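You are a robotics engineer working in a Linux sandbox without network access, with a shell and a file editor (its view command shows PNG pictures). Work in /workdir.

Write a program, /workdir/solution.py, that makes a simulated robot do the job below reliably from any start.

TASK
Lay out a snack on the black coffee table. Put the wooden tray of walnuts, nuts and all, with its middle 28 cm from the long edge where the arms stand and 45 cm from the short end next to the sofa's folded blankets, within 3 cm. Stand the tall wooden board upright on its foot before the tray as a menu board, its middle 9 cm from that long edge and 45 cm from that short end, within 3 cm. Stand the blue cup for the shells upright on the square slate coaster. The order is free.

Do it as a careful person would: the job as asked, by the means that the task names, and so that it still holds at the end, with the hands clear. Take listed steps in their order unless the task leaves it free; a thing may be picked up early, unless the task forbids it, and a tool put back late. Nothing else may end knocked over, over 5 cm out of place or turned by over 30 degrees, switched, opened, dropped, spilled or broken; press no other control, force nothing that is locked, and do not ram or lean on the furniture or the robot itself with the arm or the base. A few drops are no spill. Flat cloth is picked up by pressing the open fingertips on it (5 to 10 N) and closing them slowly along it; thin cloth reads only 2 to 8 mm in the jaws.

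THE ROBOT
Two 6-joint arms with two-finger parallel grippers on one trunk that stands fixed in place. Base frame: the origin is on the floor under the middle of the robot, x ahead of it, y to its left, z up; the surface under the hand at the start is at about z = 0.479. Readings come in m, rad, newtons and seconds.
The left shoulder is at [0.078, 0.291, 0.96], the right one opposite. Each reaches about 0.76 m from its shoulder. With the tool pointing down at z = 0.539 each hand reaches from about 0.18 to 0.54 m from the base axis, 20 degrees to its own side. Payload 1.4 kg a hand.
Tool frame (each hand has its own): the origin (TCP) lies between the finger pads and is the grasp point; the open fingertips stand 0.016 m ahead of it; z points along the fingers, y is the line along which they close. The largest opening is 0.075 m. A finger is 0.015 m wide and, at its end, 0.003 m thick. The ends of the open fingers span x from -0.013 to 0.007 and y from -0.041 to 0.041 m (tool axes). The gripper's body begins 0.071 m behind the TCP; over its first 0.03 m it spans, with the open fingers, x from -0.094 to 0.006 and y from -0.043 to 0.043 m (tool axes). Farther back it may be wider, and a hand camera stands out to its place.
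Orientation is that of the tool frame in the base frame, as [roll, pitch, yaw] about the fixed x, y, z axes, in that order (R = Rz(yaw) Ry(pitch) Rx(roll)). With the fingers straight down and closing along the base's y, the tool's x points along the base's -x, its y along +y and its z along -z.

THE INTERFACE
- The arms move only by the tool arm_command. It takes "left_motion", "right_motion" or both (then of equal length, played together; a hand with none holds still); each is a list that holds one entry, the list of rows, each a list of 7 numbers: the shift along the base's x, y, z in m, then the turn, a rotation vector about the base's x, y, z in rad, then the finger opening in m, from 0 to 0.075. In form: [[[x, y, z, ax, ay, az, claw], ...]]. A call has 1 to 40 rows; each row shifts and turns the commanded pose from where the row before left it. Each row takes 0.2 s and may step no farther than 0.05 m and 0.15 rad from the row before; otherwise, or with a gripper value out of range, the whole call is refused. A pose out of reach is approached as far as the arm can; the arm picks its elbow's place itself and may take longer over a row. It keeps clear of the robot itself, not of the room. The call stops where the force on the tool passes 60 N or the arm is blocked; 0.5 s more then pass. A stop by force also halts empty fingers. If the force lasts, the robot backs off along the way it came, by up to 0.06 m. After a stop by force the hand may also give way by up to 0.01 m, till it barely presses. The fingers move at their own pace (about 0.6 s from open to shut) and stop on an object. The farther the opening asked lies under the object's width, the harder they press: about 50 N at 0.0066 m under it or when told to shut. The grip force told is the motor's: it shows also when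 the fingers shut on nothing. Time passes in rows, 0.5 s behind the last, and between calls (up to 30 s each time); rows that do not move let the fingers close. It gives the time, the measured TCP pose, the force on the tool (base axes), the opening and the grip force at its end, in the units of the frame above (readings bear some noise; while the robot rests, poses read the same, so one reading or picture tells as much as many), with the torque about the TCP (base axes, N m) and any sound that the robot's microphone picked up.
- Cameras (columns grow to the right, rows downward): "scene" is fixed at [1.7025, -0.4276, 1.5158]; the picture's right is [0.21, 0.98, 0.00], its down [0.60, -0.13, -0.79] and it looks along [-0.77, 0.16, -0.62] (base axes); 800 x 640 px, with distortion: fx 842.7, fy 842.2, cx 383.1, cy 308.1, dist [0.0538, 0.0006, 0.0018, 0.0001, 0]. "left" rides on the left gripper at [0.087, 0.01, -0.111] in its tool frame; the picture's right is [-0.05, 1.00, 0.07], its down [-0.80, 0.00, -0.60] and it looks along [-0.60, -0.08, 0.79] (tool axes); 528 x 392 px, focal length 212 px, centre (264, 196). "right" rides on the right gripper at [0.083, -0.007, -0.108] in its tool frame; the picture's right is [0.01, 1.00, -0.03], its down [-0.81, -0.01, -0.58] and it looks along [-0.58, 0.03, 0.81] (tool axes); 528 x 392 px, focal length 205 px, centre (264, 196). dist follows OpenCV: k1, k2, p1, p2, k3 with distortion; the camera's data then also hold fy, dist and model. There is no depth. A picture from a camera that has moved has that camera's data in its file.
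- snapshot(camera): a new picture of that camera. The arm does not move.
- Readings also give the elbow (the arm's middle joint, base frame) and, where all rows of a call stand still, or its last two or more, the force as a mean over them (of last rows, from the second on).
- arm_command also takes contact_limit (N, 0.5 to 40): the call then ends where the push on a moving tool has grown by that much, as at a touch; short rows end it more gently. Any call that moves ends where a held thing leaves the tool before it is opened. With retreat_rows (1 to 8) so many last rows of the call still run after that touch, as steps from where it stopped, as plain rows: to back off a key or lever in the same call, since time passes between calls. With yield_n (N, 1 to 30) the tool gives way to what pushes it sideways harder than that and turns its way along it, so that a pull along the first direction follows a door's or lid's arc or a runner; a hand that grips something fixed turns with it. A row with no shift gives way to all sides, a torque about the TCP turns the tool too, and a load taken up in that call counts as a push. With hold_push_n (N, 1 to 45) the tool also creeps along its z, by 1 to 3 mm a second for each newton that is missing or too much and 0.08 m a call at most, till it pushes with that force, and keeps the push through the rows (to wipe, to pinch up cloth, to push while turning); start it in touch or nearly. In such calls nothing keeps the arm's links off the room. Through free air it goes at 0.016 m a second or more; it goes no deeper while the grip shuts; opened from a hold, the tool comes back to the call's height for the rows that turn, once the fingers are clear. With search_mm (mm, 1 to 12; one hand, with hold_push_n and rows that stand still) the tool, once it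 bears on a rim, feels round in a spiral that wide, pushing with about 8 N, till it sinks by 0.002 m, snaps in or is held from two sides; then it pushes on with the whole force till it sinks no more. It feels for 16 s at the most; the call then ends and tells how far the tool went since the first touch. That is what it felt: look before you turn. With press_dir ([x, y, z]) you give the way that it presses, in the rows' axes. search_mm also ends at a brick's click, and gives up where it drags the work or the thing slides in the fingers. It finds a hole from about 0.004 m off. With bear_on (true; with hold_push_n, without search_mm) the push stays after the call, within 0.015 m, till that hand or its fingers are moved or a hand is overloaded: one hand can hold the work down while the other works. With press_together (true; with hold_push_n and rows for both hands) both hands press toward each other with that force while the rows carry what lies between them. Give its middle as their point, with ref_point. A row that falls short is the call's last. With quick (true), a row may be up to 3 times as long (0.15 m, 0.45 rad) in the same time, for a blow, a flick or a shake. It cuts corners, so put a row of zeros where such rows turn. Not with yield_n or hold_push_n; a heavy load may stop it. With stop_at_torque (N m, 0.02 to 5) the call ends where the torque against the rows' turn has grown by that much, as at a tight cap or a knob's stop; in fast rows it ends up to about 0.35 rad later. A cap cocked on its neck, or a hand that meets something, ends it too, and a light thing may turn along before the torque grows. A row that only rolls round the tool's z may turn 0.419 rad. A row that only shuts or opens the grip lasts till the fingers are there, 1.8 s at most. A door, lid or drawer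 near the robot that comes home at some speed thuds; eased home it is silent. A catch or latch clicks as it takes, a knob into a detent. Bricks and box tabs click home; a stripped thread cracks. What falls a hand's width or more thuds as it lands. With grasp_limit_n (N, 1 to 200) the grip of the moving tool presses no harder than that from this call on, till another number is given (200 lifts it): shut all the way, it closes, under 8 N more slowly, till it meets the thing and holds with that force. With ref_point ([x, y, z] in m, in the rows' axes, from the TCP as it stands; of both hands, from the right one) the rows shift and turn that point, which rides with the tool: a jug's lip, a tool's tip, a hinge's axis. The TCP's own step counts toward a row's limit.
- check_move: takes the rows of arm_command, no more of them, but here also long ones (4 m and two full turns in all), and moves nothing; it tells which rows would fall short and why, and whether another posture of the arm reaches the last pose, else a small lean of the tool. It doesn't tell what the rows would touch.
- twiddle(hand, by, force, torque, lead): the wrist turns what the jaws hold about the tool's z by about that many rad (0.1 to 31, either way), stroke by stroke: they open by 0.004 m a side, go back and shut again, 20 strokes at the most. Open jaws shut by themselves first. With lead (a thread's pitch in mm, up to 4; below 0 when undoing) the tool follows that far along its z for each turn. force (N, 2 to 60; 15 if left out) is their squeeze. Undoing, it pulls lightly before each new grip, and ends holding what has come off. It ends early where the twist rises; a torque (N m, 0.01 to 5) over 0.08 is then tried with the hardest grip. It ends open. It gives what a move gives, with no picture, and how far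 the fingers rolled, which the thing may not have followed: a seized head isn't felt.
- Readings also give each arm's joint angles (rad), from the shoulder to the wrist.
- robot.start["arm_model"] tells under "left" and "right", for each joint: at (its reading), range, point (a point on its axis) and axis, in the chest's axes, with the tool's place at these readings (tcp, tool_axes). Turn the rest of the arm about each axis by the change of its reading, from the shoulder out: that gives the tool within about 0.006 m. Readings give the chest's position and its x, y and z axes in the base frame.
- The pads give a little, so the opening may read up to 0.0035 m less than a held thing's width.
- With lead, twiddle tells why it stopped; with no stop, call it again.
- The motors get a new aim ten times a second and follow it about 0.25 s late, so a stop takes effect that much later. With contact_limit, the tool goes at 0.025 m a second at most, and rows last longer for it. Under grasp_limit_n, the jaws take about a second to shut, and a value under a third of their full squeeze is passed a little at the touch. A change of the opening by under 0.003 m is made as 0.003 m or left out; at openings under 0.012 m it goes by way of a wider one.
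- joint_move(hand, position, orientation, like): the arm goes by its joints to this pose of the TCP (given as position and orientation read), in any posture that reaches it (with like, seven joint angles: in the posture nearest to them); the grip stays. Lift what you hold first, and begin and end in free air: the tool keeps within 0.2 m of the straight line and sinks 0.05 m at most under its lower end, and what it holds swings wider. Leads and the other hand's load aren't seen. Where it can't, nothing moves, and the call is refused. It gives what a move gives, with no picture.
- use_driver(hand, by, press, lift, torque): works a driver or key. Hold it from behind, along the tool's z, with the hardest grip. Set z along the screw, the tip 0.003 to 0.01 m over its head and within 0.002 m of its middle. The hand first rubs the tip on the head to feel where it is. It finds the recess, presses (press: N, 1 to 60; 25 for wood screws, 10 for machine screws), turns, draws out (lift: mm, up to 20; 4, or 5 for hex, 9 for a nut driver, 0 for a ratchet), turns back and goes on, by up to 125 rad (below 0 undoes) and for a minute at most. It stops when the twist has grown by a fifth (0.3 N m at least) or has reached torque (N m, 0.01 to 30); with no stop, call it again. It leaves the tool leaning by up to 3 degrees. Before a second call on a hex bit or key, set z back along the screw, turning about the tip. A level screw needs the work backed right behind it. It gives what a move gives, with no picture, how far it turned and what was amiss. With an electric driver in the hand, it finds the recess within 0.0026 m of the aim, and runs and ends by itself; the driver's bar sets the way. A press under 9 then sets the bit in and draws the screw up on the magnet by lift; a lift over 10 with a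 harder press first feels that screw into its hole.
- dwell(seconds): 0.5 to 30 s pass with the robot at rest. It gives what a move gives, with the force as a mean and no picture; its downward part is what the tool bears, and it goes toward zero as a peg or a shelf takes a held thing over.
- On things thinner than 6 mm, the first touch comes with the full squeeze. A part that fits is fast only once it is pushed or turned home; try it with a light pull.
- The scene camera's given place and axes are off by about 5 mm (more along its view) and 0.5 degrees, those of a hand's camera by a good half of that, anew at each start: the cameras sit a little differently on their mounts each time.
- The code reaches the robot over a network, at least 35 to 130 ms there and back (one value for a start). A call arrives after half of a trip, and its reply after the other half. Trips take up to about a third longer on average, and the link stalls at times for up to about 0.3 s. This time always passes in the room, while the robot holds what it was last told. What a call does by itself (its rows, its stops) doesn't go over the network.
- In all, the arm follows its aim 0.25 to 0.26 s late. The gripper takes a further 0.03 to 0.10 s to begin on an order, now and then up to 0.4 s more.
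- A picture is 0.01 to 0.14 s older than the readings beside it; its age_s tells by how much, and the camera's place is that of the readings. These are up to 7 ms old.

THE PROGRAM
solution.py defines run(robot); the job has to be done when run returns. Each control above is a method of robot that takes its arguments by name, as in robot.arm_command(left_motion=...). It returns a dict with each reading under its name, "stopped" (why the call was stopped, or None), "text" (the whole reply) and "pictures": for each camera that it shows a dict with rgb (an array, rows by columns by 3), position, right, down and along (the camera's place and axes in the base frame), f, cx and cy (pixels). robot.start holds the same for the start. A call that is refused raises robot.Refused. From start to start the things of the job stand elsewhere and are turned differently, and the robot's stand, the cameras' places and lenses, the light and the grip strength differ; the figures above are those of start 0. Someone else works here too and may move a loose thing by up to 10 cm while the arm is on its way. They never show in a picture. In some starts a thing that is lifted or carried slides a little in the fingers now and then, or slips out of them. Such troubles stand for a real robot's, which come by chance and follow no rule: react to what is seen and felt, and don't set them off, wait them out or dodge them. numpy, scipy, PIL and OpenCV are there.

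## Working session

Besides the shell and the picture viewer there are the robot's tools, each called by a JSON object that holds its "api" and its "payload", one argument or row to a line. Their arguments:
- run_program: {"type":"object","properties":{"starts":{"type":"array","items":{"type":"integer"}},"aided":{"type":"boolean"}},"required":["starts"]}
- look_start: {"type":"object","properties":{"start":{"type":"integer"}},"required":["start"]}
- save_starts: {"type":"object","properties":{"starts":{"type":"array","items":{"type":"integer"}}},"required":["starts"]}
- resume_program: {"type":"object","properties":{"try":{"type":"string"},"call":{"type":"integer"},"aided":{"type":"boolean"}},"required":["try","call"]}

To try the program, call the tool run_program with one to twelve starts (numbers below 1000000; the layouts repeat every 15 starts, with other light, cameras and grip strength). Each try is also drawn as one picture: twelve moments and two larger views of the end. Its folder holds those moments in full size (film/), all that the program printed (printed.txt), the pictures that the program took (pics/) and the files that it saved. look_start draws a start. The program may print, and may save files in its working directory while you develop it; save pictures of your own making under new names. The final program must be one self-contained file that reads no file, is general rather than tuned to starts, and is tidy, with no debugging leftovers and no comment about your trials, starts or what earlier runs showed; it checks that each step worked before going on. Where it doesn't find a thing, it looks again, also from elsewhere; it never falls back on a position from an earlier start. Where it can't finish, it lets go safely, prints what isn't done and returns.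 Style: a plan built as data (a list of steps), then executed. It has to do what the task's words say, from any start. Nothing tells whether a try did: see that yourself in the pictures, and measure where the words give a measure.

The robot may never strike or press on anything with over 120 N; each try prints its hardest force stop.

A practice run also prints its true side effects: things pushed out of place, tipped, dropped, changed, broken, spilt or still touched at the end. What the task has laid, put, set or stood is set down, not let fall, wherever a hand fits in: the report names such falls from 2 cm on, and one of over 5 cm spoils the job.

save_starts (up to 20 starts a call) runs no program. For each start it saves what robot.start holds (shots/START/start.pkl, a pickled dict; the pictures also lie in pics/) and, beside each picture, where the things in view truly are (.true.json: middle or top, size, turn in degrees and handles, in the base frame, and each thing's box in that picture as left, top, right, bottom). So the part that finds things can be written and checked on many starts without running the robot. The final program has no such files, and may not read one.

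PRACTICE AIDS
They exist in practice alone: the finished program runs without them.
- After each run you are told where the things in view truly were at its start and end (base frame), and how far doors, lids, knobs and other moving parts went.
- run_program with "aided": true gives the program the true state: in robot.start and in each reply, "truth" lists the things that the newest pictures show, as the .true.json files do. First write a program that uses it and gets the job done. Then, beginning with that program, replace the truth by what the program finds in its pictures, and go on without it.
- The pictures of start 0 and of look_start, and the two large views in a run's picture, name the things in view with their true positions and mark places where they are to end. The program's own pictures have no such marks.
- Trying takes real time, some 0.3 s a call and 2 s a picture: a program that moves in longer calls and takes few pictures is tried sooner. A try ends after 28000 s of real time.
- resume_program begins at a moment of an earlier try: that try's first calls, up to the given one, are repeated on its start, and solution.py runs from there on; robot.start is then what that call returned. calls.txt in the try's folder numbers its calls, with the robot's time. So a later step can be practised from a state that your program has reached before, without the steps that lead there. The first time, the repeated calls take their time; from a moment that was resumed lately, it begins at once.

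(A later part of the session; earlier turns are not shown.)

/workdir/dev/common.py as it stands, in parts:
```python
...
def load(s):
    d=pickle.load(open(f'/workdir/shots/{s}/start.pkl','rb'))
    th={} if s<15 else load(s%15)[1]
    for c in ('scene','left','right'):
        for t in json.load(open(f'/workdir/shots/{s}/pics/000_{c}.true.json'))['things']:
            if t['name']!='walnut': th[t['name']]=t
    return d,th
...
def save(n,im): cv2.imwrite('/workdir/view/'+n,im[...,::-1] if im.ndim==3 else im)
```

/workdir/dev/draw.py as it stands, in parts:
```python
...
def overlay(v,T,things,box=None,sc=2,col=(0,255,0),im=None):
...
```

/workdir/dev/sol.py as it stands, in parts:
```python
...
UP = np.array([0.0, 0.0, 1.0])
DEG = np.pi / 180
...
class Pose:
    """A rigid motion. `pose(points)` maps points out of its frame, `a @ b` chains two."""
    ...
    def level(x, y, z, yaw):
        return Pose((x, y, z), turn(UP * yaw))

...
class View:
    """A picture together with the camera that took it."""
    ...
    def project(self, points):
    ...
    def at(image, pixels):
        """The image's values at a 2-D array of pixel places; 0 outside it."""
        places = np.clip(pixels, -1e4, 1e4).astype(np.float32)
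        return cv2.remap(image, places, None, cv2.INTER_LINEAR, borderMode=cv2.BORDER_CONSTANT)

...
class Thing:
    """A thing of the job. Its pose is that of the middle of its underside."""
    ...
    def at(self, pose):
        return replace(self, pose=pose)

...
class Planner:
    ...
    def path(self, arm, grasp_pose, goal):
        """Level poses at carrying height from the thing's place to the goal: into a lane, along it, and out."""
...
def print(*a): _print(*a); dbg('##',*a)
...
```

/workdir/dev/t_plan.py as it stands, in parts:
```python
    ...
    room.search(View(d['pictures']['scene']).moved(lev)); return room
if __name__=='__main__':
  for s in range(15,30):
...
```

```bash
cd /workdir && cat runs/007_start0/dbg.txt | cut -c1-200
```

```text
found box [180.9  19.    0. ] [242.7 299.8  82.2] 0.447
found tray [-51.7 -92.8   0. ] [150.  199.9  30. ] 0.694
found board [-236.2  312.1    0. ] [ 76.9 229.  345. ] 0.578
found cup [-322.8 -223.7    0. ] [78.8 78.8 89. ] 0.449
found coaster [-250.3  -52.9    0. ] [92.9 92.9  5.9] 0.653
STEP tray miss 247
direct 3.34 right 0
 plan tray right [-78. 153.   0.] False [-72.  -3.  26.] 32 [np.float64(48.0), np.float64(18.0)]
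  loc [-7.7  5.6 -3.2] [ 0.4 -1.9  0.6] 0.359
  sight [-0.  -0.2 -0.1] 0.72
     view 2
  nuts 16 0.004 19.1 [81.5 80.9 79.  77.3 76.5 76.3 75.6 74.7 74.1 69.9 68.2 67.7 62.1 59.9 59.7 59.3]
  loc [-7.5  4.5 -3.8] [ 0.3 -1.9  0.8] 0.313
  sight [-0.2 -1.8  0.1] 0.578
     view 4
  miss [-0.  -0.7 -0.8]
  * shut t 34.3 w 5.7 est [-50.8 -95.2  14.9] tilt 0.3 TRUE [-49. -95.  15.] tilt 0 low 0
  lift 5 [-4.8 -0.5 -2.6] [-0.1  1.2 -0.4]
  loc [-7.6  0.3 -4. ] [ 0.4 -1.9  1. ] 0.413
  held [-0.1 -0.6  0.6] [-0.2  0.5 -0.1] 0.602
     view 6
  * watch t 36.7 w 5.7 est [ -57.2 -100.1   29.2] tilt 1.8 TRUE [-57. -97.  27.] tilt 2 low 9
route [[-58.0, -100.0, -0.0], [-78.0, -50.0, 0.0], [-78.0, 112.0, 0.0], [-78.0, 153.0, 0.0]] 0.348 0.383
  loc [-6.  -0.3 -2. ] [ 0.  -1.9  0.9] 0.443
  held [-0.1 -0.3  0.2] [-0.2  0.2  0.1] 0.585
     view 8
  * watch t 39.5 w 5.7 est [-80.8 -54.7  31.1] tilt 1.5 TRUE [-81. -52.  27.] tilt 1 low 9
route [[-81.0, -55.0, -1.0], [-81.0, -55.0, -1.0], [-81.0, 111.0, 0.0], [-78.0, 153.0, 0.0]] 0.279 0.312
  loc [-4.4 -0.4 -5.3] [-0.2 -1.3  1.1] 0.367
  held [ 0.3  0.8 -0.7] [ 0.5 -0.4 -0.2] 0.616
     view 10
  * watch t 44.4 w 5.7 est [-74.1 114.1  38.5] tilt 0.8 TRUE [-75. 114.  37.] tilt 1 low 20
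route [[-74.0, 114.0, -1.0], [-78.0, 114.0, 0.0], [-78.0, 114.0, 0.0], [-78.0, 153.0, 0.0]] 0.112 0.165
  loc [-4.2 -0.9 -6.9] [ 0.1 -1.4  1.1] 0.392
  held [-0.2  0.8 -1.2] [0.2 0.1 0. ] 0.621
     view 12
  * watch t 47.1 w 5.7 est [-73.5 155.1  41.7] tilt 1.0 TRUE [-74. 154.  42.] tilt 1 low 25
  * low t 49.5 w 5.7 est [-77.9 153.   23.7] tilt 0.3 TRUE [-79. 152.  23.] tilt 1 low 7
  feel [ 0.3  0.4 -0.8] 0.8 [-5.3, -4.6, 6.0]
  * set t 55.7 w 5.7 est [-77.6 153.4  14.3] tilt 0.3 TRUE [-78. 153.  15.] tilt 0 low 0
  * free t 60.3 w 20.7 est [-77.7 153.4  15. ] tilt 0.0 TRUE [-78. 153.  15.] tilt 0 low 0
STEP tray miss 2.79
STEP cup miss 184
direct 0.0174 right 0
 plan cup right [-250.3  -52.9    5.9] False [-14.8  28.9  81. ] 14.3 [np.float64(73.0), np.float64(84.0)]
  loc [-7.9  9.4 -6.2] [ 0.1 -2.6  1.4] 0.249
  sight [-0.8  0.1  0.3] 0.346
     view 14
  loc [-5.6 10.  -6. ] [ 0.2 -2.7  1.2] 0.243
  sight [-3.9  0.2  0.2] 0.357
     view 16
  miss [-1.5  0.1  0.6]
  * shut t 83.2 w 4.1 est [-322.4 -225.4   45.1] tilt 0.1 TRUE [-314. -227.   46.] tilt 1 low 0
  lift 3 [-3.5 -0.6 -2.3] [-0.2  0.6 -0.2]
  loc [-3.4 11.3 -7.9] [ 0.3 -2.9  1.1] 0.25
  held [-1.3  4.2  2.6] [ 2.   0.4 -0. ] 0.466
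     view 18
  * watch t 84.9 w 4.1 est [-324.2 -221.3   61.3] tilt 2.1 TRUE [-319. -226.   60.] tilt 2 low 14
route [[-325.0, -220.0, -0.0], [-325.0, -220.0, -0.0], [-325.0, -220.0, 0.0], [-250.0, -53.0, 0.0]] 0.241 0.241
  loc [ -1.9   8.8 -12.1] [ 1.  -1.7  1.9] 0.251
  held [-1.6  1.3  0.9] [ 0.8  1.  -0. ] 0.492
     view 20
  * watch t 89.8 w 4.1 est [-248.   -52.5   64.4] tilt 2.8 TRUE [-248.  -58.   66.] tilt 1 low 20
  * low t 91.8 w 4.1 est [-250.5  -52.8   58.9] tilt 0.4 TRUE [-250.  -59.   60.] tilt 2 low 13
  feel [-2.4 -0.9  0.2] 0 [-3.5, -1.3, 7.8]
  * set t 96.5 w 4.1 est [-253.3  -53.5   50.5] tilt 0.4 TRUE [-253.  -59.   52.] tilt 2 low 5
  * free t 102 w 34 est [-253.6  -53.5   50.4] tilt 0.0 TRUE [-253.  -60.   51.] tilt 0 low 6
STEP cup miss 5.88
STEP board miss 162
direct 0.0817 left 0
 plan board left [-268.  153.    0.] False [ -0.   3. 321.] 12 [np.float64(115.0), np.float64(100.0)]
  loc [-6.4 12.4 -7.1] [ 2.6 -0.1 -3.7] 0.348
  sight [ 6.4 -0.4  0.1] 0.566
     view 22
  loc [-7.  11.3 -6.9] [ 2.9 -0.3 -3.8] 0.378
  sight [ 0.4 -0.  -0.1] 0.552
     view 24
  miss [ 2.3 -0.5  1.2]
  * shut t 126 w 16.8 est [-228.   309.9  171.1] tilt 0.5 TRUE [-233.  308.  173.] tilt 0 low 0
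  lift 9 [ 4.3 -2.7  1.6] [-0.6 -0.6 -0.1]
  loc [-5.8 13.1 -8.1] [ 2.7  0.  -3.5] 0.343
  held [ 1.5  2.1 -1. ] [ 0.3 -0.5  0.3] 0.527
     view 26
  held [-8.3  2.4  0.3] [0.8 1.2 0.7] 0.594
     view 27
  * watch t 128 w 16.8 est [-227.8  309.9  190.2] tilt 0.5 TRUE [-227.  307.  192.] tilt 1 low 17
route [[-229.0, 311.0, 91.0], [-268.0, 361.0, 91.0], [-268.0, 361.0, 0.0], [-268.0, 153.0, 0.0]] 0.562 0.562
  loc [-5.8 13.6 -8.8] [ 2.5  0.2 -3.7] 0.346
  held [ 9.8 -2.4 -0.2] [-0.7 -1.5 -0.7] 0.542
     view 29
  held [-13.8   1.6  -0. ] [0.9 2.  0.5] 0.577
     view 30
  * watch t 131 w 16.8 est [-261.   356.9  194.3] tilt 0.4 TRUE [-259.  353.  197.] tilt 2 low 20
route [[-260.0, 356.0, 90.0], [-280.0, 356.0, -0.0], [-280.0, 356.0, -0.0], [-268.0, 153.0, -0.0]] 0.383 0.383
  loc [-5.  15.9 -6.9] [ 2.2 -0.2 -3.6] 0.355
  held [ 6.6 -8.7  0.3] [-1.6 -0.6 -1. ] 0.459
     view 32
  held [-2.5 -2.5  0.3] [-0.1  0.2  0.5] 0.626
     view 33
  * watch t 135 w 16.8 est [-252.   348.6  198.3] tilt 3.4 TRUE [-252.  346.  199.] tilt 3 low 19
route [[-245.0, 341.0, 45.0], [-280.0, 341.0, 45.0], [-280.0, 191.0, 0.0], [-268.0, 153.0, 0.0]] 0.498 0.498
  loc [-4.4 16.5 -6.8] [ 2.1 -0.2 -3.8] 0.36
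  held [ 3.4  1.4 -0.7] [-0.1 -0.3 -0.3] 0.482
     view 35
  held [-4.2 -1.4  0.4] [0.2 0.4 0.1] 0.651
     view 36
  * watch t 138 w 16.8 est [-270.1  337.8  193.7] tilt 0.9 TRUE [-270.  336.  195.] tilt 1 low 20
route [[-268.0, 336.0, 45.0], [-280.0, 336.0, 45.0], [-280.0, 190.0, 0.0], [-268.0, 153.0, 0.0]] 0.262 0.262
  loc [-4.1 17.5 -6.9] [ 2.  -0.2 -3.9] 0.352
  held [ 4.1  1.6 -1. ] [-0.1 -0.4 -0.1] 0.489
     view 38
  held [-5.  -1.6  0.6] [0.2 0.5 0.2] 0.651
     view 39
  * watch t 141 w 16.8 est [-270.7  331.9  193.2] tilt 0.8 TRUE [-270.  330.  195.] tilt 1 low 20
route [[-269.0, 330.0, 45.0], [-280.0, 330.0, 45.0], [-280.0, 188.0, -0.0], [-268.0, 153.0, -0.0]] 0.257 0.257
  loc [-4.3 17.6 -7.4] [ 2.1 -0.3 -3.9] 0.335
  held [ 4.9  1.7 -1.1] [-0.1 -0.5 -0.1] 0.491
     view 41
  held [-7.  -1.2  0.8] [0.3 0.8 0.1] 0.647
     view 42
  * watch t 143 w 16.8 est [-271.3  325.9  193.4] tilt 1.0 TRUE [-269.  323.  196.] tilt 1 low 20
route [[-269.0, 324.0, 45.0], [-280.0, 324.0, 45.0], [-280.0, 187.0, 0.0], [-268.0, 153.0, 0.0]] 0.249 0.249
  loc [-4.3 17.6 -4.3] [ 2.3 -0.2 -3.7] 0.341
  held [ 7.2  1.2 -1.1] [-0.3 -0.9 -0.1] 0.49
     view 44
  held [-2.3 -3.4  0.4] [-0.2  0.2  0. ] 0.658
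     view 45
  * watch t 145 w 16.8 est [-266.9  318.2  197.2] tilt 1.9 TRUE [-267.  316.  197.] tilt 2 low 20
route [[-262.0, 315.0, 45.0], [-280.0, 315.0, 45.0], [-280.0, 185.0, 0.0], [-268.0, 153.0, 0.0]] 0.281 0.281
  loc [-3.6 17.1 -2. ] [ 2.3 -0.1 -3.6] 0.334
  held [ 2.6  3.2 -0.9] [ 0.2 -0.2  0. ] 0.484
     view 47
  held [-0.8 -3.8  0. ] [-0.4  0.  -0. ] 0.653
     view 48
  * watch t 148 w 16.8 est [-268.5  309.3  196.7] tilt 1.4 TRUE [-270.  308.  195.] tilt 1 low 19
route [[-266.0, 306.0, 45.0], [-280.0, 306.0, 45.0], [-280.0, 184.0, -0.0], [-268.0, 153.0, -0.0]] 0.25 0.25
  loc [-3.4 16.9 -0.9] [ 2.4 -0.1 -3.6] 0.349
  held [ 0.3  4.4 -0.6] [0.5 0.1 0. ] 0.495
     view 50
  held [ 1.5 -4.8 -0.2] [-0.5 -0.3  0. ] 0.654
     view 51
  * watch t 150 w 16.8 est [-270.9  300.9  194.5] tilt 1.4 TRUE [-273.  300.  193.] tilt 1 low 17
route [[-268.0, 298.0, 44.0], [-280.0, 298.0, 44.0], [-280.0, 182.0, 0.0], [-268.0, 153.0, 0.0]] 0.231 0.231
  loc [-2.9 16.8  0. ] [ 2.4 -0.1 -3.6] 0.344
  held [-1.2  4.4 -0.5] [ 0.6  0.3 -0. ] 0.493
     view 53
  held [ 0.3 -3.7 -0.2] [-0.4 -0.1  0. ] 0.672
     view 54
  * watch t 153 w 16.8 est [-270.8  293.2  194.8] tilt 0.9 TRUE [-273.  292.  193.] tilt 1 low 18
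route [[-269.0, 291.0, 44.0], [-280.0, 291.0, 44.0], [-280.0, 181.0, 0.0], [-268.0, 153.0, 0.0]] 0.222 0.222
  loc [-2.6 16.6  0. ] [ 2.7 -0.1 -3.5] 0.339
  held [-0.4  3.9 -0.4] [0.5 0.2 0. ] 0.499
     view 56
  held [ 0.3 -3.6 -0.1] [-0.5 -0.1 -0.2] 0.672
     view 57
  * watch t 155 w 16.8 est [-270.3  287.4  193.8] tilt 1.2 TRUE [-272.  286.  192.] tilt 1 low 16
route [[-268.0, 285.0, 44.0], [-280.0, 285.0, 44.0], [-280.0, 179.0, -0.0], [-268.0, 153.0, -0.0]] 0.222 0.222
  loc [-2.6 16.7  0.1] [ 2.6 -0.1 -3.5] 0.34
  held [-0.9  4.4 -0.3] [0.6 0.2 0.1] 0.499
     view 59
  held [ 0.8 -4.  -0. ] [-0.6 -0.2 -0.1] 0.661
     view 60
  * watch t 158 w 16.8 est [-271.1  279.8  194.7] tilt 1.1 TRUE [-273.  279.  193.] tilt 1 low 17
route [[-269.0, 277.0, 44.0], [-280.0, 277.0, 44.0], [-280.0, 178.0, 0.0], [-268.0, 153.0, 0.0]] 0.21 0.21
  * low t 162 w 16.8 est [-267.   267.9  181.7] tilt 0.2 TRUE [-268.  266.  181.] tilt 1 low 6
  feel [ 4.  -2.   0.9] 1.3 [-0.7, 0.6, 7.4]
  * set t 168 w 16.8 est [-259.9  262.9  173.8] tilt 1.0 TRUE [-264.  264.  174.] tilt 0 low 0
  * free t 175 w 64.9 est [-257.6  261.1  172.5] tilt 0.0 TRUE [-263.  264.  173.] tilt 0 low 0
## board: the board does not get to its place; looking again
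STEP board miss 115
direct 0.0885 left 0
 plan board left [-268.  153.    0.] False [ -0.   3. 321.] 12 [np.float64(116.0), np.float64(100.0)]
  loc [-3.6 11.2  1.2] [ 3.  -0.3 -3.2] 0.327
  sight [ 0.1  0.1 -0. ] 0.372
     view 62
  loc [-3.7  9.7  0.5] [ 3.  -0.4 -3.5] 0.328
  sight [ 1.  -0.9  0.1] 0.425
     view 64
  miss [ 0.9 -0.9  0.1]
  * shut t 199 w 16.8 est [-267.4  267.9  170.8] tilt 0.2 TRUE [-264.  264.  173.] tilt 0 low 0
  lift 9 [ 3.3 -3.2  1. ] [-0.5 -0.4 -0. ]
  loc [-2.9 13.9  0.3] [ 2.8 -0.2 -3.6] 0.338
  held [ 1.7 -0.1  1.1] [ 0.2 -0.1 -0.3] 0.436
     view 66
  held [ 3.5 -6.4 -0.1] [-0.7 -0.7  0.1] 0.649
     view 67
  * watch t 201 w 16.8 est [-259.4  262.1  192.4] tilt 1.5 TRUE [-260.  260.  191.] tilt 1 low 16
route [[-257.0, 258.0, 44.0], [-280.0, 258.0, 44.0], [-280.0, 174.0, 0.0], [-268.0, 153.0, 0.0]] 0.293 0.293
  loc [-2.6 16.5 -0. ] [ 2.7 -0.2 -3.5] 0.339
  held [-1.4  3.9  2.6] [1.  0.8 0. ] 0.51
     view 69
  held [ 4.4 -5.4 -0.7] [-0.7 -0.7  0.1] 0.664
     view 70
  * watch t 204 w 16.8 est [-268.   253.6  196. ] tilt 0.9 TRUE [-271.  253.  193.] tilt 0 low 19
route [[-266.0, 252.0, 44.0], [-280.0, 252.0, 44.0], [-280.0, 173.0, 0.0], [-268.0, 153.0, 0.0]] 0.204 0.204
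  loc [-2.1 17.  -0.4] [ 2.6 -0.3 -3.6] 0.344
  held [-2.8  3.8  0.5] [0.7 0.6 0.1] 0.517
     view 72
  held [ 1.6 -3.3 -0.3] [-0.5 -0.2 -0.3] 0.662
     view 73
  * watch t 206 w 16.8 est [-270.5  246.9  194.8] tilt 0.8 TRUE [-273.  246.  192.] tilt 1 low 17
route [[-269.0, 245.0, 44.0], [-280.0, 245.0, 44.0], [-280.0, 171.0, -0.0], [-268.0, 153.0, -0.0]] 0.182 0.182
  loc [-2.2 17.3 -0.6] [ 2.7 -0.4 -3.4] 0.346
  held [-1.2  3.   0. ] [0.5 0.2 0.3] 0.512
     view 75
  held [ 0.6 -2.9 -0.2] [-0.4 -0.1 -0.4] 0.663
     view 76
  * watch t 208 w 16.8 est [-271.1  239.6  195.2] tilt 1.0 TRUE [-274.  239.  193.] tilt 1 low 18
route [[-269.0, 237.0, 43.0], [-280.0, 237.0, 43.0], [-280.0, 170.0, 0.0], [-268.0, 153.0, 0.0]] 0.174 0.174
  loc [-2.  18.1 -1.2] [ 2.7 -0.5 -3.5] 0.341
  held [-0.7  3.1 -0.1] [0.5 0.1 0.3] 0.512
     view 78
  held [ 0.5 -3.  -0. ] [-0.4 -0.1 -0.4] 0.661
     view 79
  * watch t 211 w 16.8 est [-269.9  229.2  197.4] tilt 1.3 TRUE [-272.  228.  196.] tilt 1 low 19
route [[-267.0, 227.0, 43.0], [-280.0, 227.0, 43.0], [-280.0, 168.0, 0.0], [-268.0, 153.0, 0.0]] 0.179 0.179
  loc [-2.2 18.6 -1.8] [ 2.7 -0.6 -3.6] 0.342
  held [-0.3  2.7 -0.2] [0.4 0.1 0.4] 0.517
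     view 81
  held [-1.  -2.2  0.1] [-0.2  0.1 -0.5] 0.671
     view 82
  * watch t 213 w 16.8 est [-272.   220.7  195.7] tilt 1.0 TRUE [-274.  219.  195.] tilt 1 low 19
route [[-270.0, 218.0, 43.0], [-280.0, 218.0, 43.0], [-280.0, 166.0, -0.0], [-268.0, 153.0, -0.0]] 0.157 0.157
  loc [-2.  18.3 -2.3] [ 2.6 -0.8 -3.5] 0.337
  held [ 1.3  2.1 -0.2] [ 0.2 -0.1  0.5] 0.53
     view 84
  held [-2.8 -1.   0.3] [-0.1  0.4 -0.4] 0.661
     view 85
  * watch t 216 w 16.8 est [-269.7  208.7  198.5] tilt 1.5 TRUE [-270.  207.  198.] tilt 2 low 21
route [[-267.0, 205.0, 43.0], [-280.0, 205.0, 43.0], [-280.0, 163.0, 0.0], [-268.0, 153.0, 0.0]] 0.164 0.164
  loc [-2.2 17.7 -3.3] [ 2.6 -0.9 -3.6] 0.337
  held [ 3.   0.9 -0.3] [ 0.  -0.4  0.5] 0.549
     view 87
  held [-3.5 -0.1  0.1] [ 0.   0.6 -0.5] 0.659
     view 88
  * watch t 218 w 16.8 est [-271.1  197.4  196.3] tilt 1.1 TRUE [-272.  196.  196.] tilt 2 low 20
route [[-269.0, 194.0, 43.0], [-269.0, 194.0, 43.0], [-269.0, 153.0, 0.0], [-268.0, 153.0, 0.0]] 0.145 0.145
  loc [-0.  15.3 -9.9] [ 2.3 -1.2 -3.4] 0.379
  held [ 2.5  3.6 -0.9] [ 0.4 -0.3  0.6] 0.512
     view 90
  held [-10.4   1.5   1.5] [ 0.5  1.5 -2. ] 0.514
     view 91
  * watch t 222 w 16.8 est [-262.3  145.4  195.2] tilt 0.8 TRUE [-256.  143.  202.] tilt 3 low 23
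  * low t 225 w 16.8 est [-267.4  151.8  179.6] tilt 0.2 TRUE [-262.  149.  186.] tilt 2 low 9
  feel [-1.3  0.5 -4.1] 0.6 [-0.3, 1.1, 3.4]
  * set t 230 w 16.8 est [-269.8  153.8  168.5] tilt 0.2 TRUE [-264.  151.  175.] tilt 2 low 0
  * free t 237 w 64.9 est [-270.3  154.3  172.5] tilt 0.0 TRUE [-259.  148.  173.] tilt 0 low 0
STEP board miss 3.69
## tray: done, 3 mm from its mark
## cup: done, 6 mm from its mark
## board: done, 4 mm from its mark
```

View /workdir/runs/007_start0/film.png

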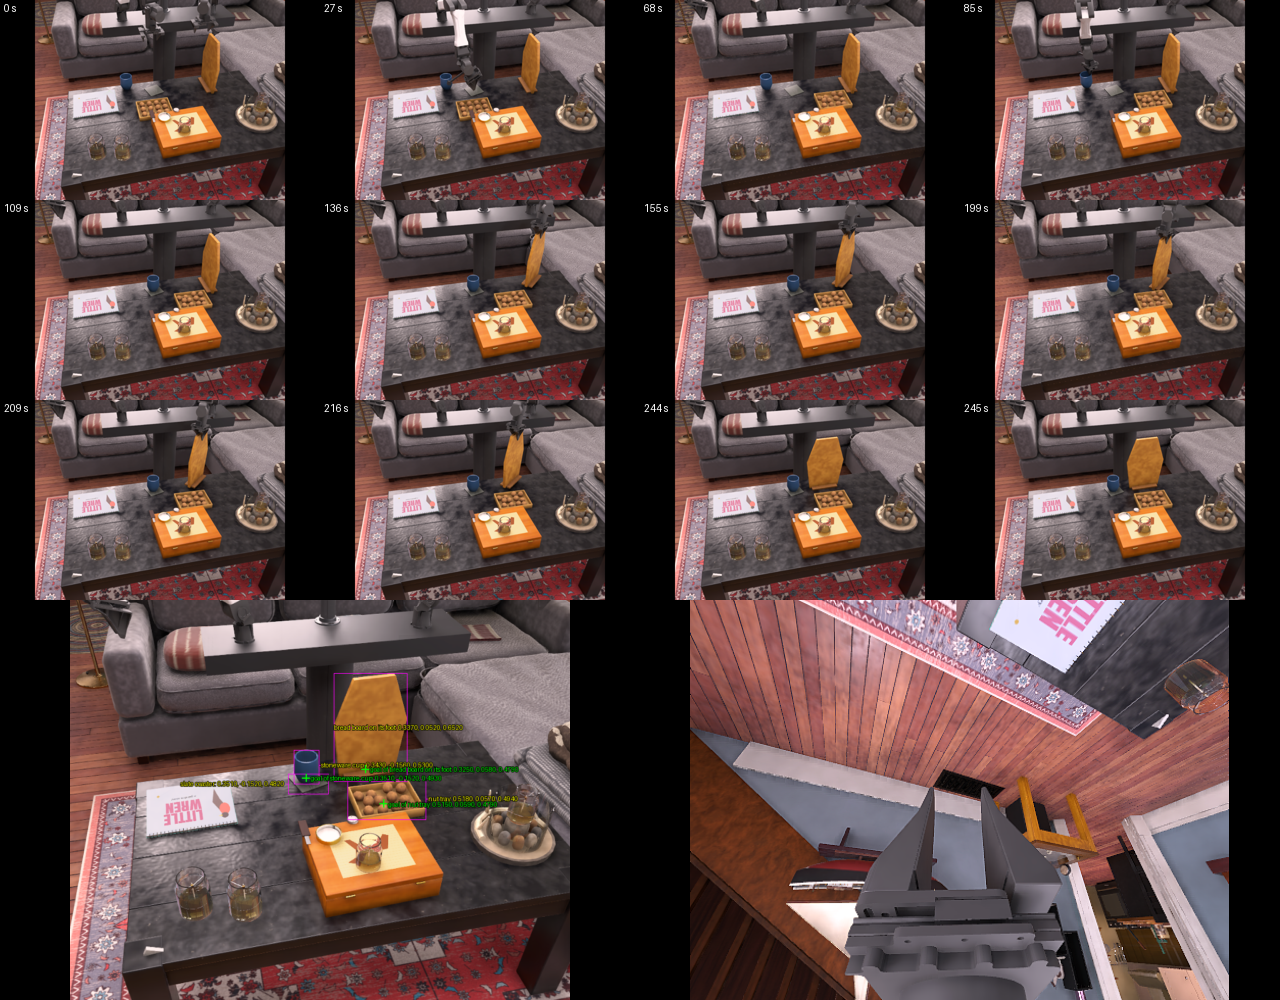

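```bash
cd /workdir && cat dev/draw.py dev/common.py; ls runs/007_start0/pics | tail -8; ls runs/007_start0/pics | wc -l; ls runs/007_start0; head -30 runs/007_start0/calls.txt | cut -c1-200
```

```text
from common import *; from sol import *
def overlay(v,T,things,box=None,sc=2,col=(0,255,0),im=None):
    if im is None: im=cv2.resize((v.rgb*(0.6+0.4*v.free[...,None])).astype(np.uint8),None,fx=sc,fy=sc,interpolation=cv2.INTER_CUBIC)
    def line(a,b,c,n=40):
        P=a+np.linspace(0,1,n)[:,None]*(b-a); ok=((P-v.pose.pos)@v.pose.rot[:,2])>0.01
        p=((v.project(P[ok])+.5)*sc-.5)
        if n>2:
            for q in p: 
                if abs(q).max()<5000: cv2.circle(im,tuple(np.round(q).astype(int)),1,c,-1)
        elif len(p)==2: cv2.polylines(im,[np.round(np.clip(p,-5000,5000)*16).astype(np.int32)],False,c,1,cv2.LINE_AA,4)
    if T is not None:
        C,E=table_model(); C=T(C)
        for e in E: line(C[e.a],C[e.b],(255,255,0),60)
    for t in things:
        if t is None: continue
        C=np.vstack(t.solids())
        for e in t.edges(v): line(C[e.a],C[e.b],col,2)
    if box is not None:
        c=((v.project(box[0]))*sc).astype(int); im=cv2.getRectSubPix(im,box[1],(float(c[0]),float(c[1])))
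    return im
import json,pickle,sys,numpy as np,cv2
def load(s):
    d=pickle.load(open(f'/workdir/shots/{s}/start.pkl','rb'))
    th={} if s<15 else load(s%15)[1]
    for c in ('scene','left','right'):
        for t in json.load(open(f'/workdir/shots/{s}/pics/000_{c}.true.json'))['things']:
            if t['name']!='walnut': th[t['name']]=t
    return d,th
def project(cam,P):
    P=np.asarray(P,float)-cam['position']
    z=P@cam['along']; z=np.where(z>1e-3,z,1e-3)
    x=P@cam['right']/z; y=P@cam['down']/z
    if 'dist' in cam:
        k1,k2,p1,p2,k3=cam['dist']
        r2=np.minimum(x*x+y*y,4); k=1+r2*(k1+r2*(k2+r2*k3))
        x,y=x*k+2*p1*x*y+p2*(r2+2*x*x), y*k+p1*(r2+2*y*y)+2*p2*x*y
    return np.stack([cam['cx']+cam['f']*x,cam['cy']+cam.get('fy',cam['f'])*y],-1)
def tframe(th):
    T=th['coffee table top']; a=np.radians(T['yaw']+90)
    R=np.array([[np.cos(a),-np.sin(a),0],[np.sin(a),np.cos(a),0],[0,0,1]])
    return np.array(T['top']),R
def rect(cam,o,R,ur,vr,res,dz=0):
    u=np.arange(ur[0],ur[1],res); v=np.arange(vr[0],vr[1],res)
    U,V=np.meshgrid(u,v,indexing='ij')
    P=o+np.stack([U,V,0*U+dz],-1)@R.T
    px=project(cam,P).astype(np.float32)
    return cv2.remap(cam['rgb'],px[...,0],px[...,1],cv2.INTER_CUBIC)
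def save(n,im): cv2.imwrite('/workdir/view/'+n,im[...,::-1] if im.ndim==3 else im)
219_left.json
219_left.png
221_scene.json
221_scene.png
222_scene.json
222_scene.png
223_scene.json
223_scene.png
244
calls.txt
dbg.txt
film
film.png
pics
printed.txt
solution.py
views.pkl
1 2.1 s arm_command
2 7.7 s arm_command
3 9.1 s arm_command
4 15.1 s arm_command
5 15.3 s snapshot
6 17.3 s snapshot
7 26.4 s arm_command
8 26.5 s snapshot
9 26.8 s snapshot
10 28.9 s arm_command
11 29.1 s snapshot
12 30.6 s arm_command
13 32.5 s arm_command
14 34.3 s arm_command
15 34.4 s snapshot
16 36.7 s arm_command
17 36.8 s snapshot
18 37.0 s snapshot
19 37.2 s snapshot
20 39.5 s arm_command
21 39.7 s snapshot
22 39.9 s snapshot
23 40.1 s snapshot
24 44.4 s arm_command
25 44.5 s snapshot
26 44.7 s snapshot
27 45.0 s snapshot
28 47.1 s arm_command
29 47.2 s snapshot
30 47.5 s snapshot
```

```bash
cd /workdir && cat > dev/show.py <<'E'
import sys,glob,os,pickle
from draw import *
from PIL import Image
def views(run):
    run=glob.glob(f'/workdir/runs/{run}*')[0]
    out={}
    with open(run+'/views.pkl','rb') as f:
        while True:
            try: r=pickle.load(f); out[r[0]]=r
            except EOFError: break
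    cache=run+'/sums.pkl'
    if os.path.exists(cache): sums=pickle.load(open(cache,'rb'))
    else:
        sums={int(np.array(Image.open(p).convert('RGB')).astype(int).sum()):p for p in sorted(glob.glob(run+'/pics/*.png'))}
        try: pickle.dump(sums,open(cache,'wb'))
        except Exception: pass
    return out,sums
def pic(p):
    j=json.load(open(p[:-4]+'.json')); j['rgb']=np.array(Image.open(p).convert('RGB')); return j
def get(vs,n):
    out,sums=vs; _,tag,s,cp,free,T,things,thing=out[n]
    v=View(pic(sums[s])); v.pose=Pose(*cp); v.free=np.unpackbits(free)[:v.free.size].reshape(v.free.shape).astype(np.float32)
    mk=lambda t:Thing(t[0],Pose(t[1],t[2]),t[3])
    return v,Pose(*T),[mk(t) for t in things],thing and mk(thing),tag,sums[s]
if __name__=='__main__':
    vs=views(sys.argv[1]); ims=[]
    for n in sys.argv[2:]:
        v,T,things,thing,tag,p=get(vs,int(n))
        scene=v.rgb.shape[1]>600
        im=overlay(v,T,things,sc=1.5)
        if thing: im=overlay(v,None,[thing],sc=1.5,col=(255,0,255),im=im)
        if scene:
            c=(v.project(T((-0.15,0.05,0.1)))*1.5); im=cv2.getRectSubPix(im,(792,588),(float(c[0]),float(c[1])))
        cv2.putText(im,f'{n} {tag} {os.path.basename(p)}',(5,15),0,.5,(255,255,255),1); ims.append(im)
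    if len(ims)>1 and len(ims)%2: ims.append(0*ims[0])
    save('show.png',np.vstack([np.hstack(ims[i:i+2]) for i in range(0,len(ims),2)]))
E
cat runs/007_start0/pics/222_scene.json | head -c 600; cd dev; python3 show.py 007 90 91 14 20
```

```text
{"position": [1.7025, -0.4276, 1.5158], "right": [0.2079, 0.9782, 0.0], "down": [0.6042, -0.1284, -0.7864], "along": [-0.7692, 0.1635, -0.6177], "f": 842.7, "cx": 383.1, "cy": 308.1, "fy": 842.2, "dist": [0.0538, 0.0006, 0.0018, 0.0001, 0], "model": "radial", "age_s": 0.055}
```

View /workdir/view/show.png

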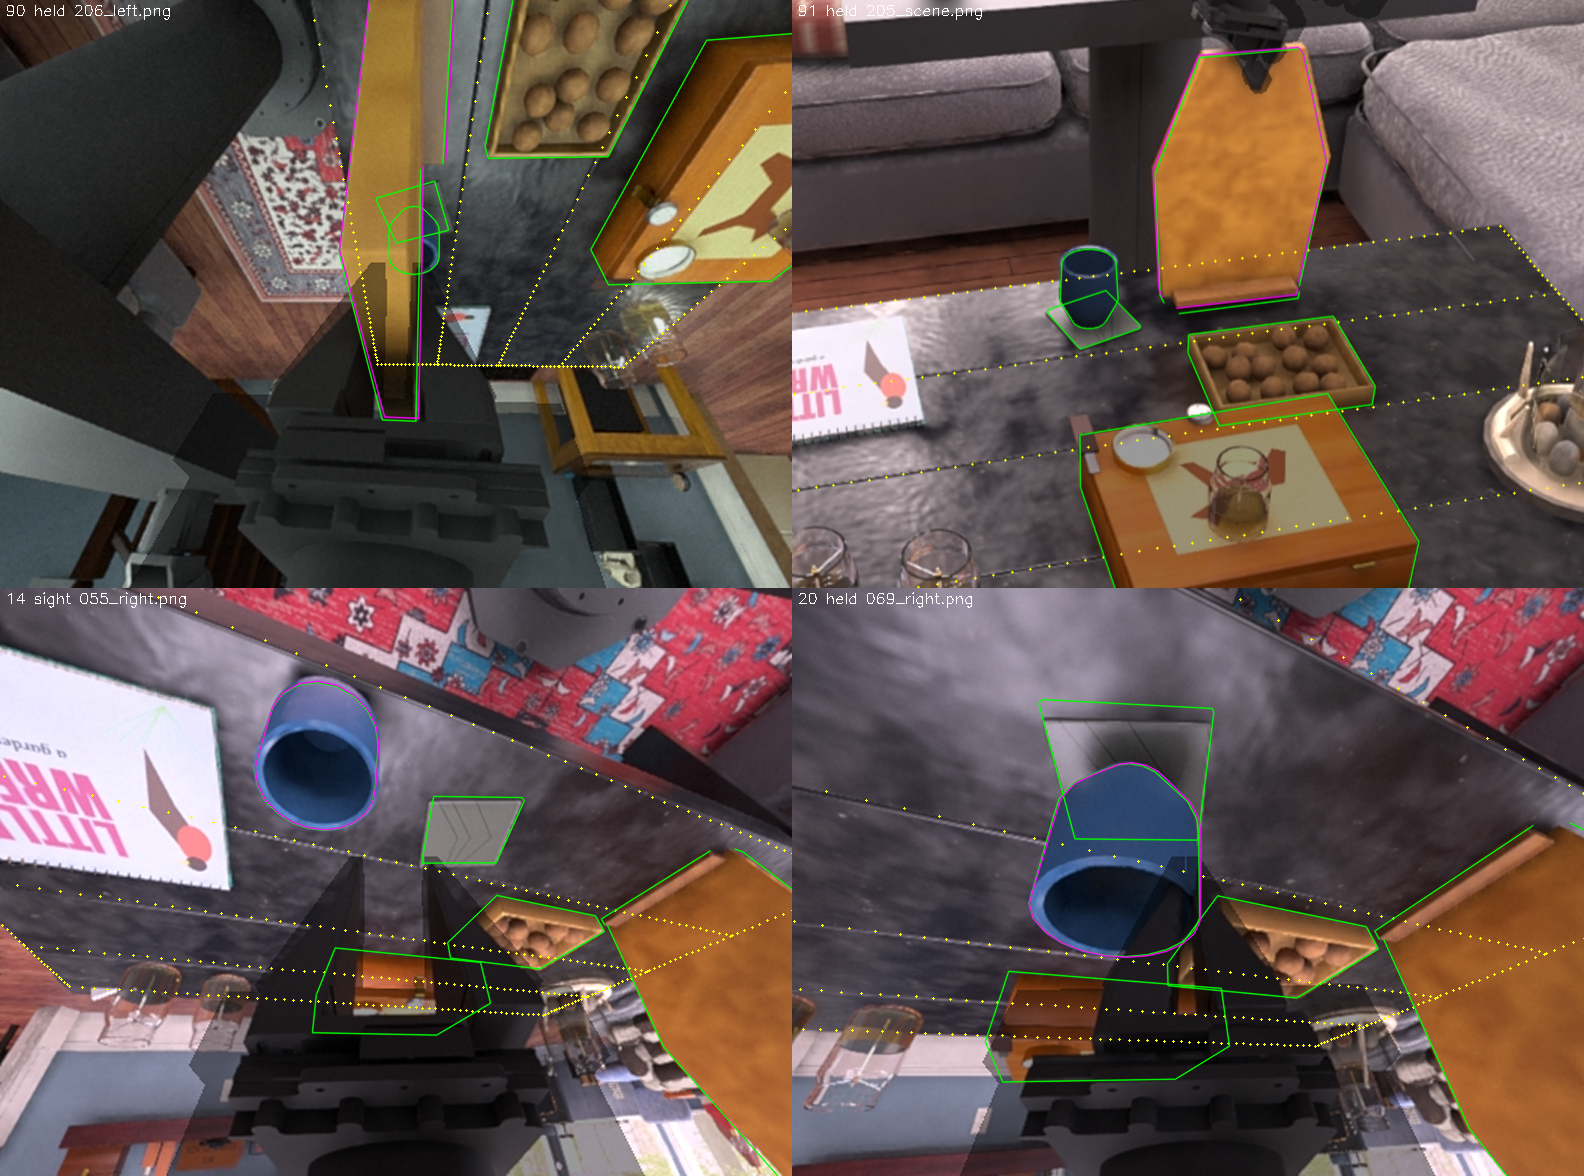

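```bash
cd /workdir/dev && cat > z1.py <<'E'
from show import *
vs=views('007')
v,T,things,thing,tag,p=get(vs,91)
b=[t for t in things if t.name=='board'][0]; print(b.size)
ims=[]
import glob
for f,(u,w,yaw) in (('222_scene',(-259,151,2)),('005_scene',(-233,311,90))):
    V=View(pic(f'/workdir/runs/007_start0/pics/{f}.png')); V.pose=v.pose
    bb=b.at(T@Pose.level(u/1000,w/1000,0,yaw*DEG))
    for th in ([],[bb]):
        ims.append(overlay(V,None,th,box=(bb.pose(UP*0.17),(480,800)),sc=3.6))
save('z.png',np.hstack(ims))
E
ls ../runs/007_start0/pics | head -12; python3 z1.py
```

```text
000_left.json
000_left.png
000_right.json
000_right.png
000_scene.json
000_scene.png
007_scene.json
007_scene.png
008_scene.json
008_scene.png
011_scene.json
011_scene.png
[0.1 0.2 0.3]Traceback (most recent call last):
  File "/workdir/dev/z1.py", line 8, in <module>
    V=View(pic(f'/workdir/runs/007_start0/pics/{f}.png')); V.pose=v.pose
           ~~~^^^^^^^^^^^^^^^^^^^^^^^^^^^^^^^^^^^^^^^^^^
  File "/workdir/dev/show.py", line 19, in pic
    j=json.load(open(p[:-4]+'.json')); j['rgb']=np.array(Image.open(p).convert('RGB')); return j
                ~~~~^^^^^^^^^^^^^^^^
FileNotFoundError: [Errno 2] No such file or directory: '/workdir/runs/007_start0/pics/005_scene.json'
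```

View /workdir/view/z.png

```text
The path /workdir/view/z.png does not exist. Please provide a valid path.
```

```bash
cd /workdir/dev && sed -i 's/005_scene/007_scene/' z1.py && python3 z1.py
```

```text
[0.1 0.2 0.3]
```

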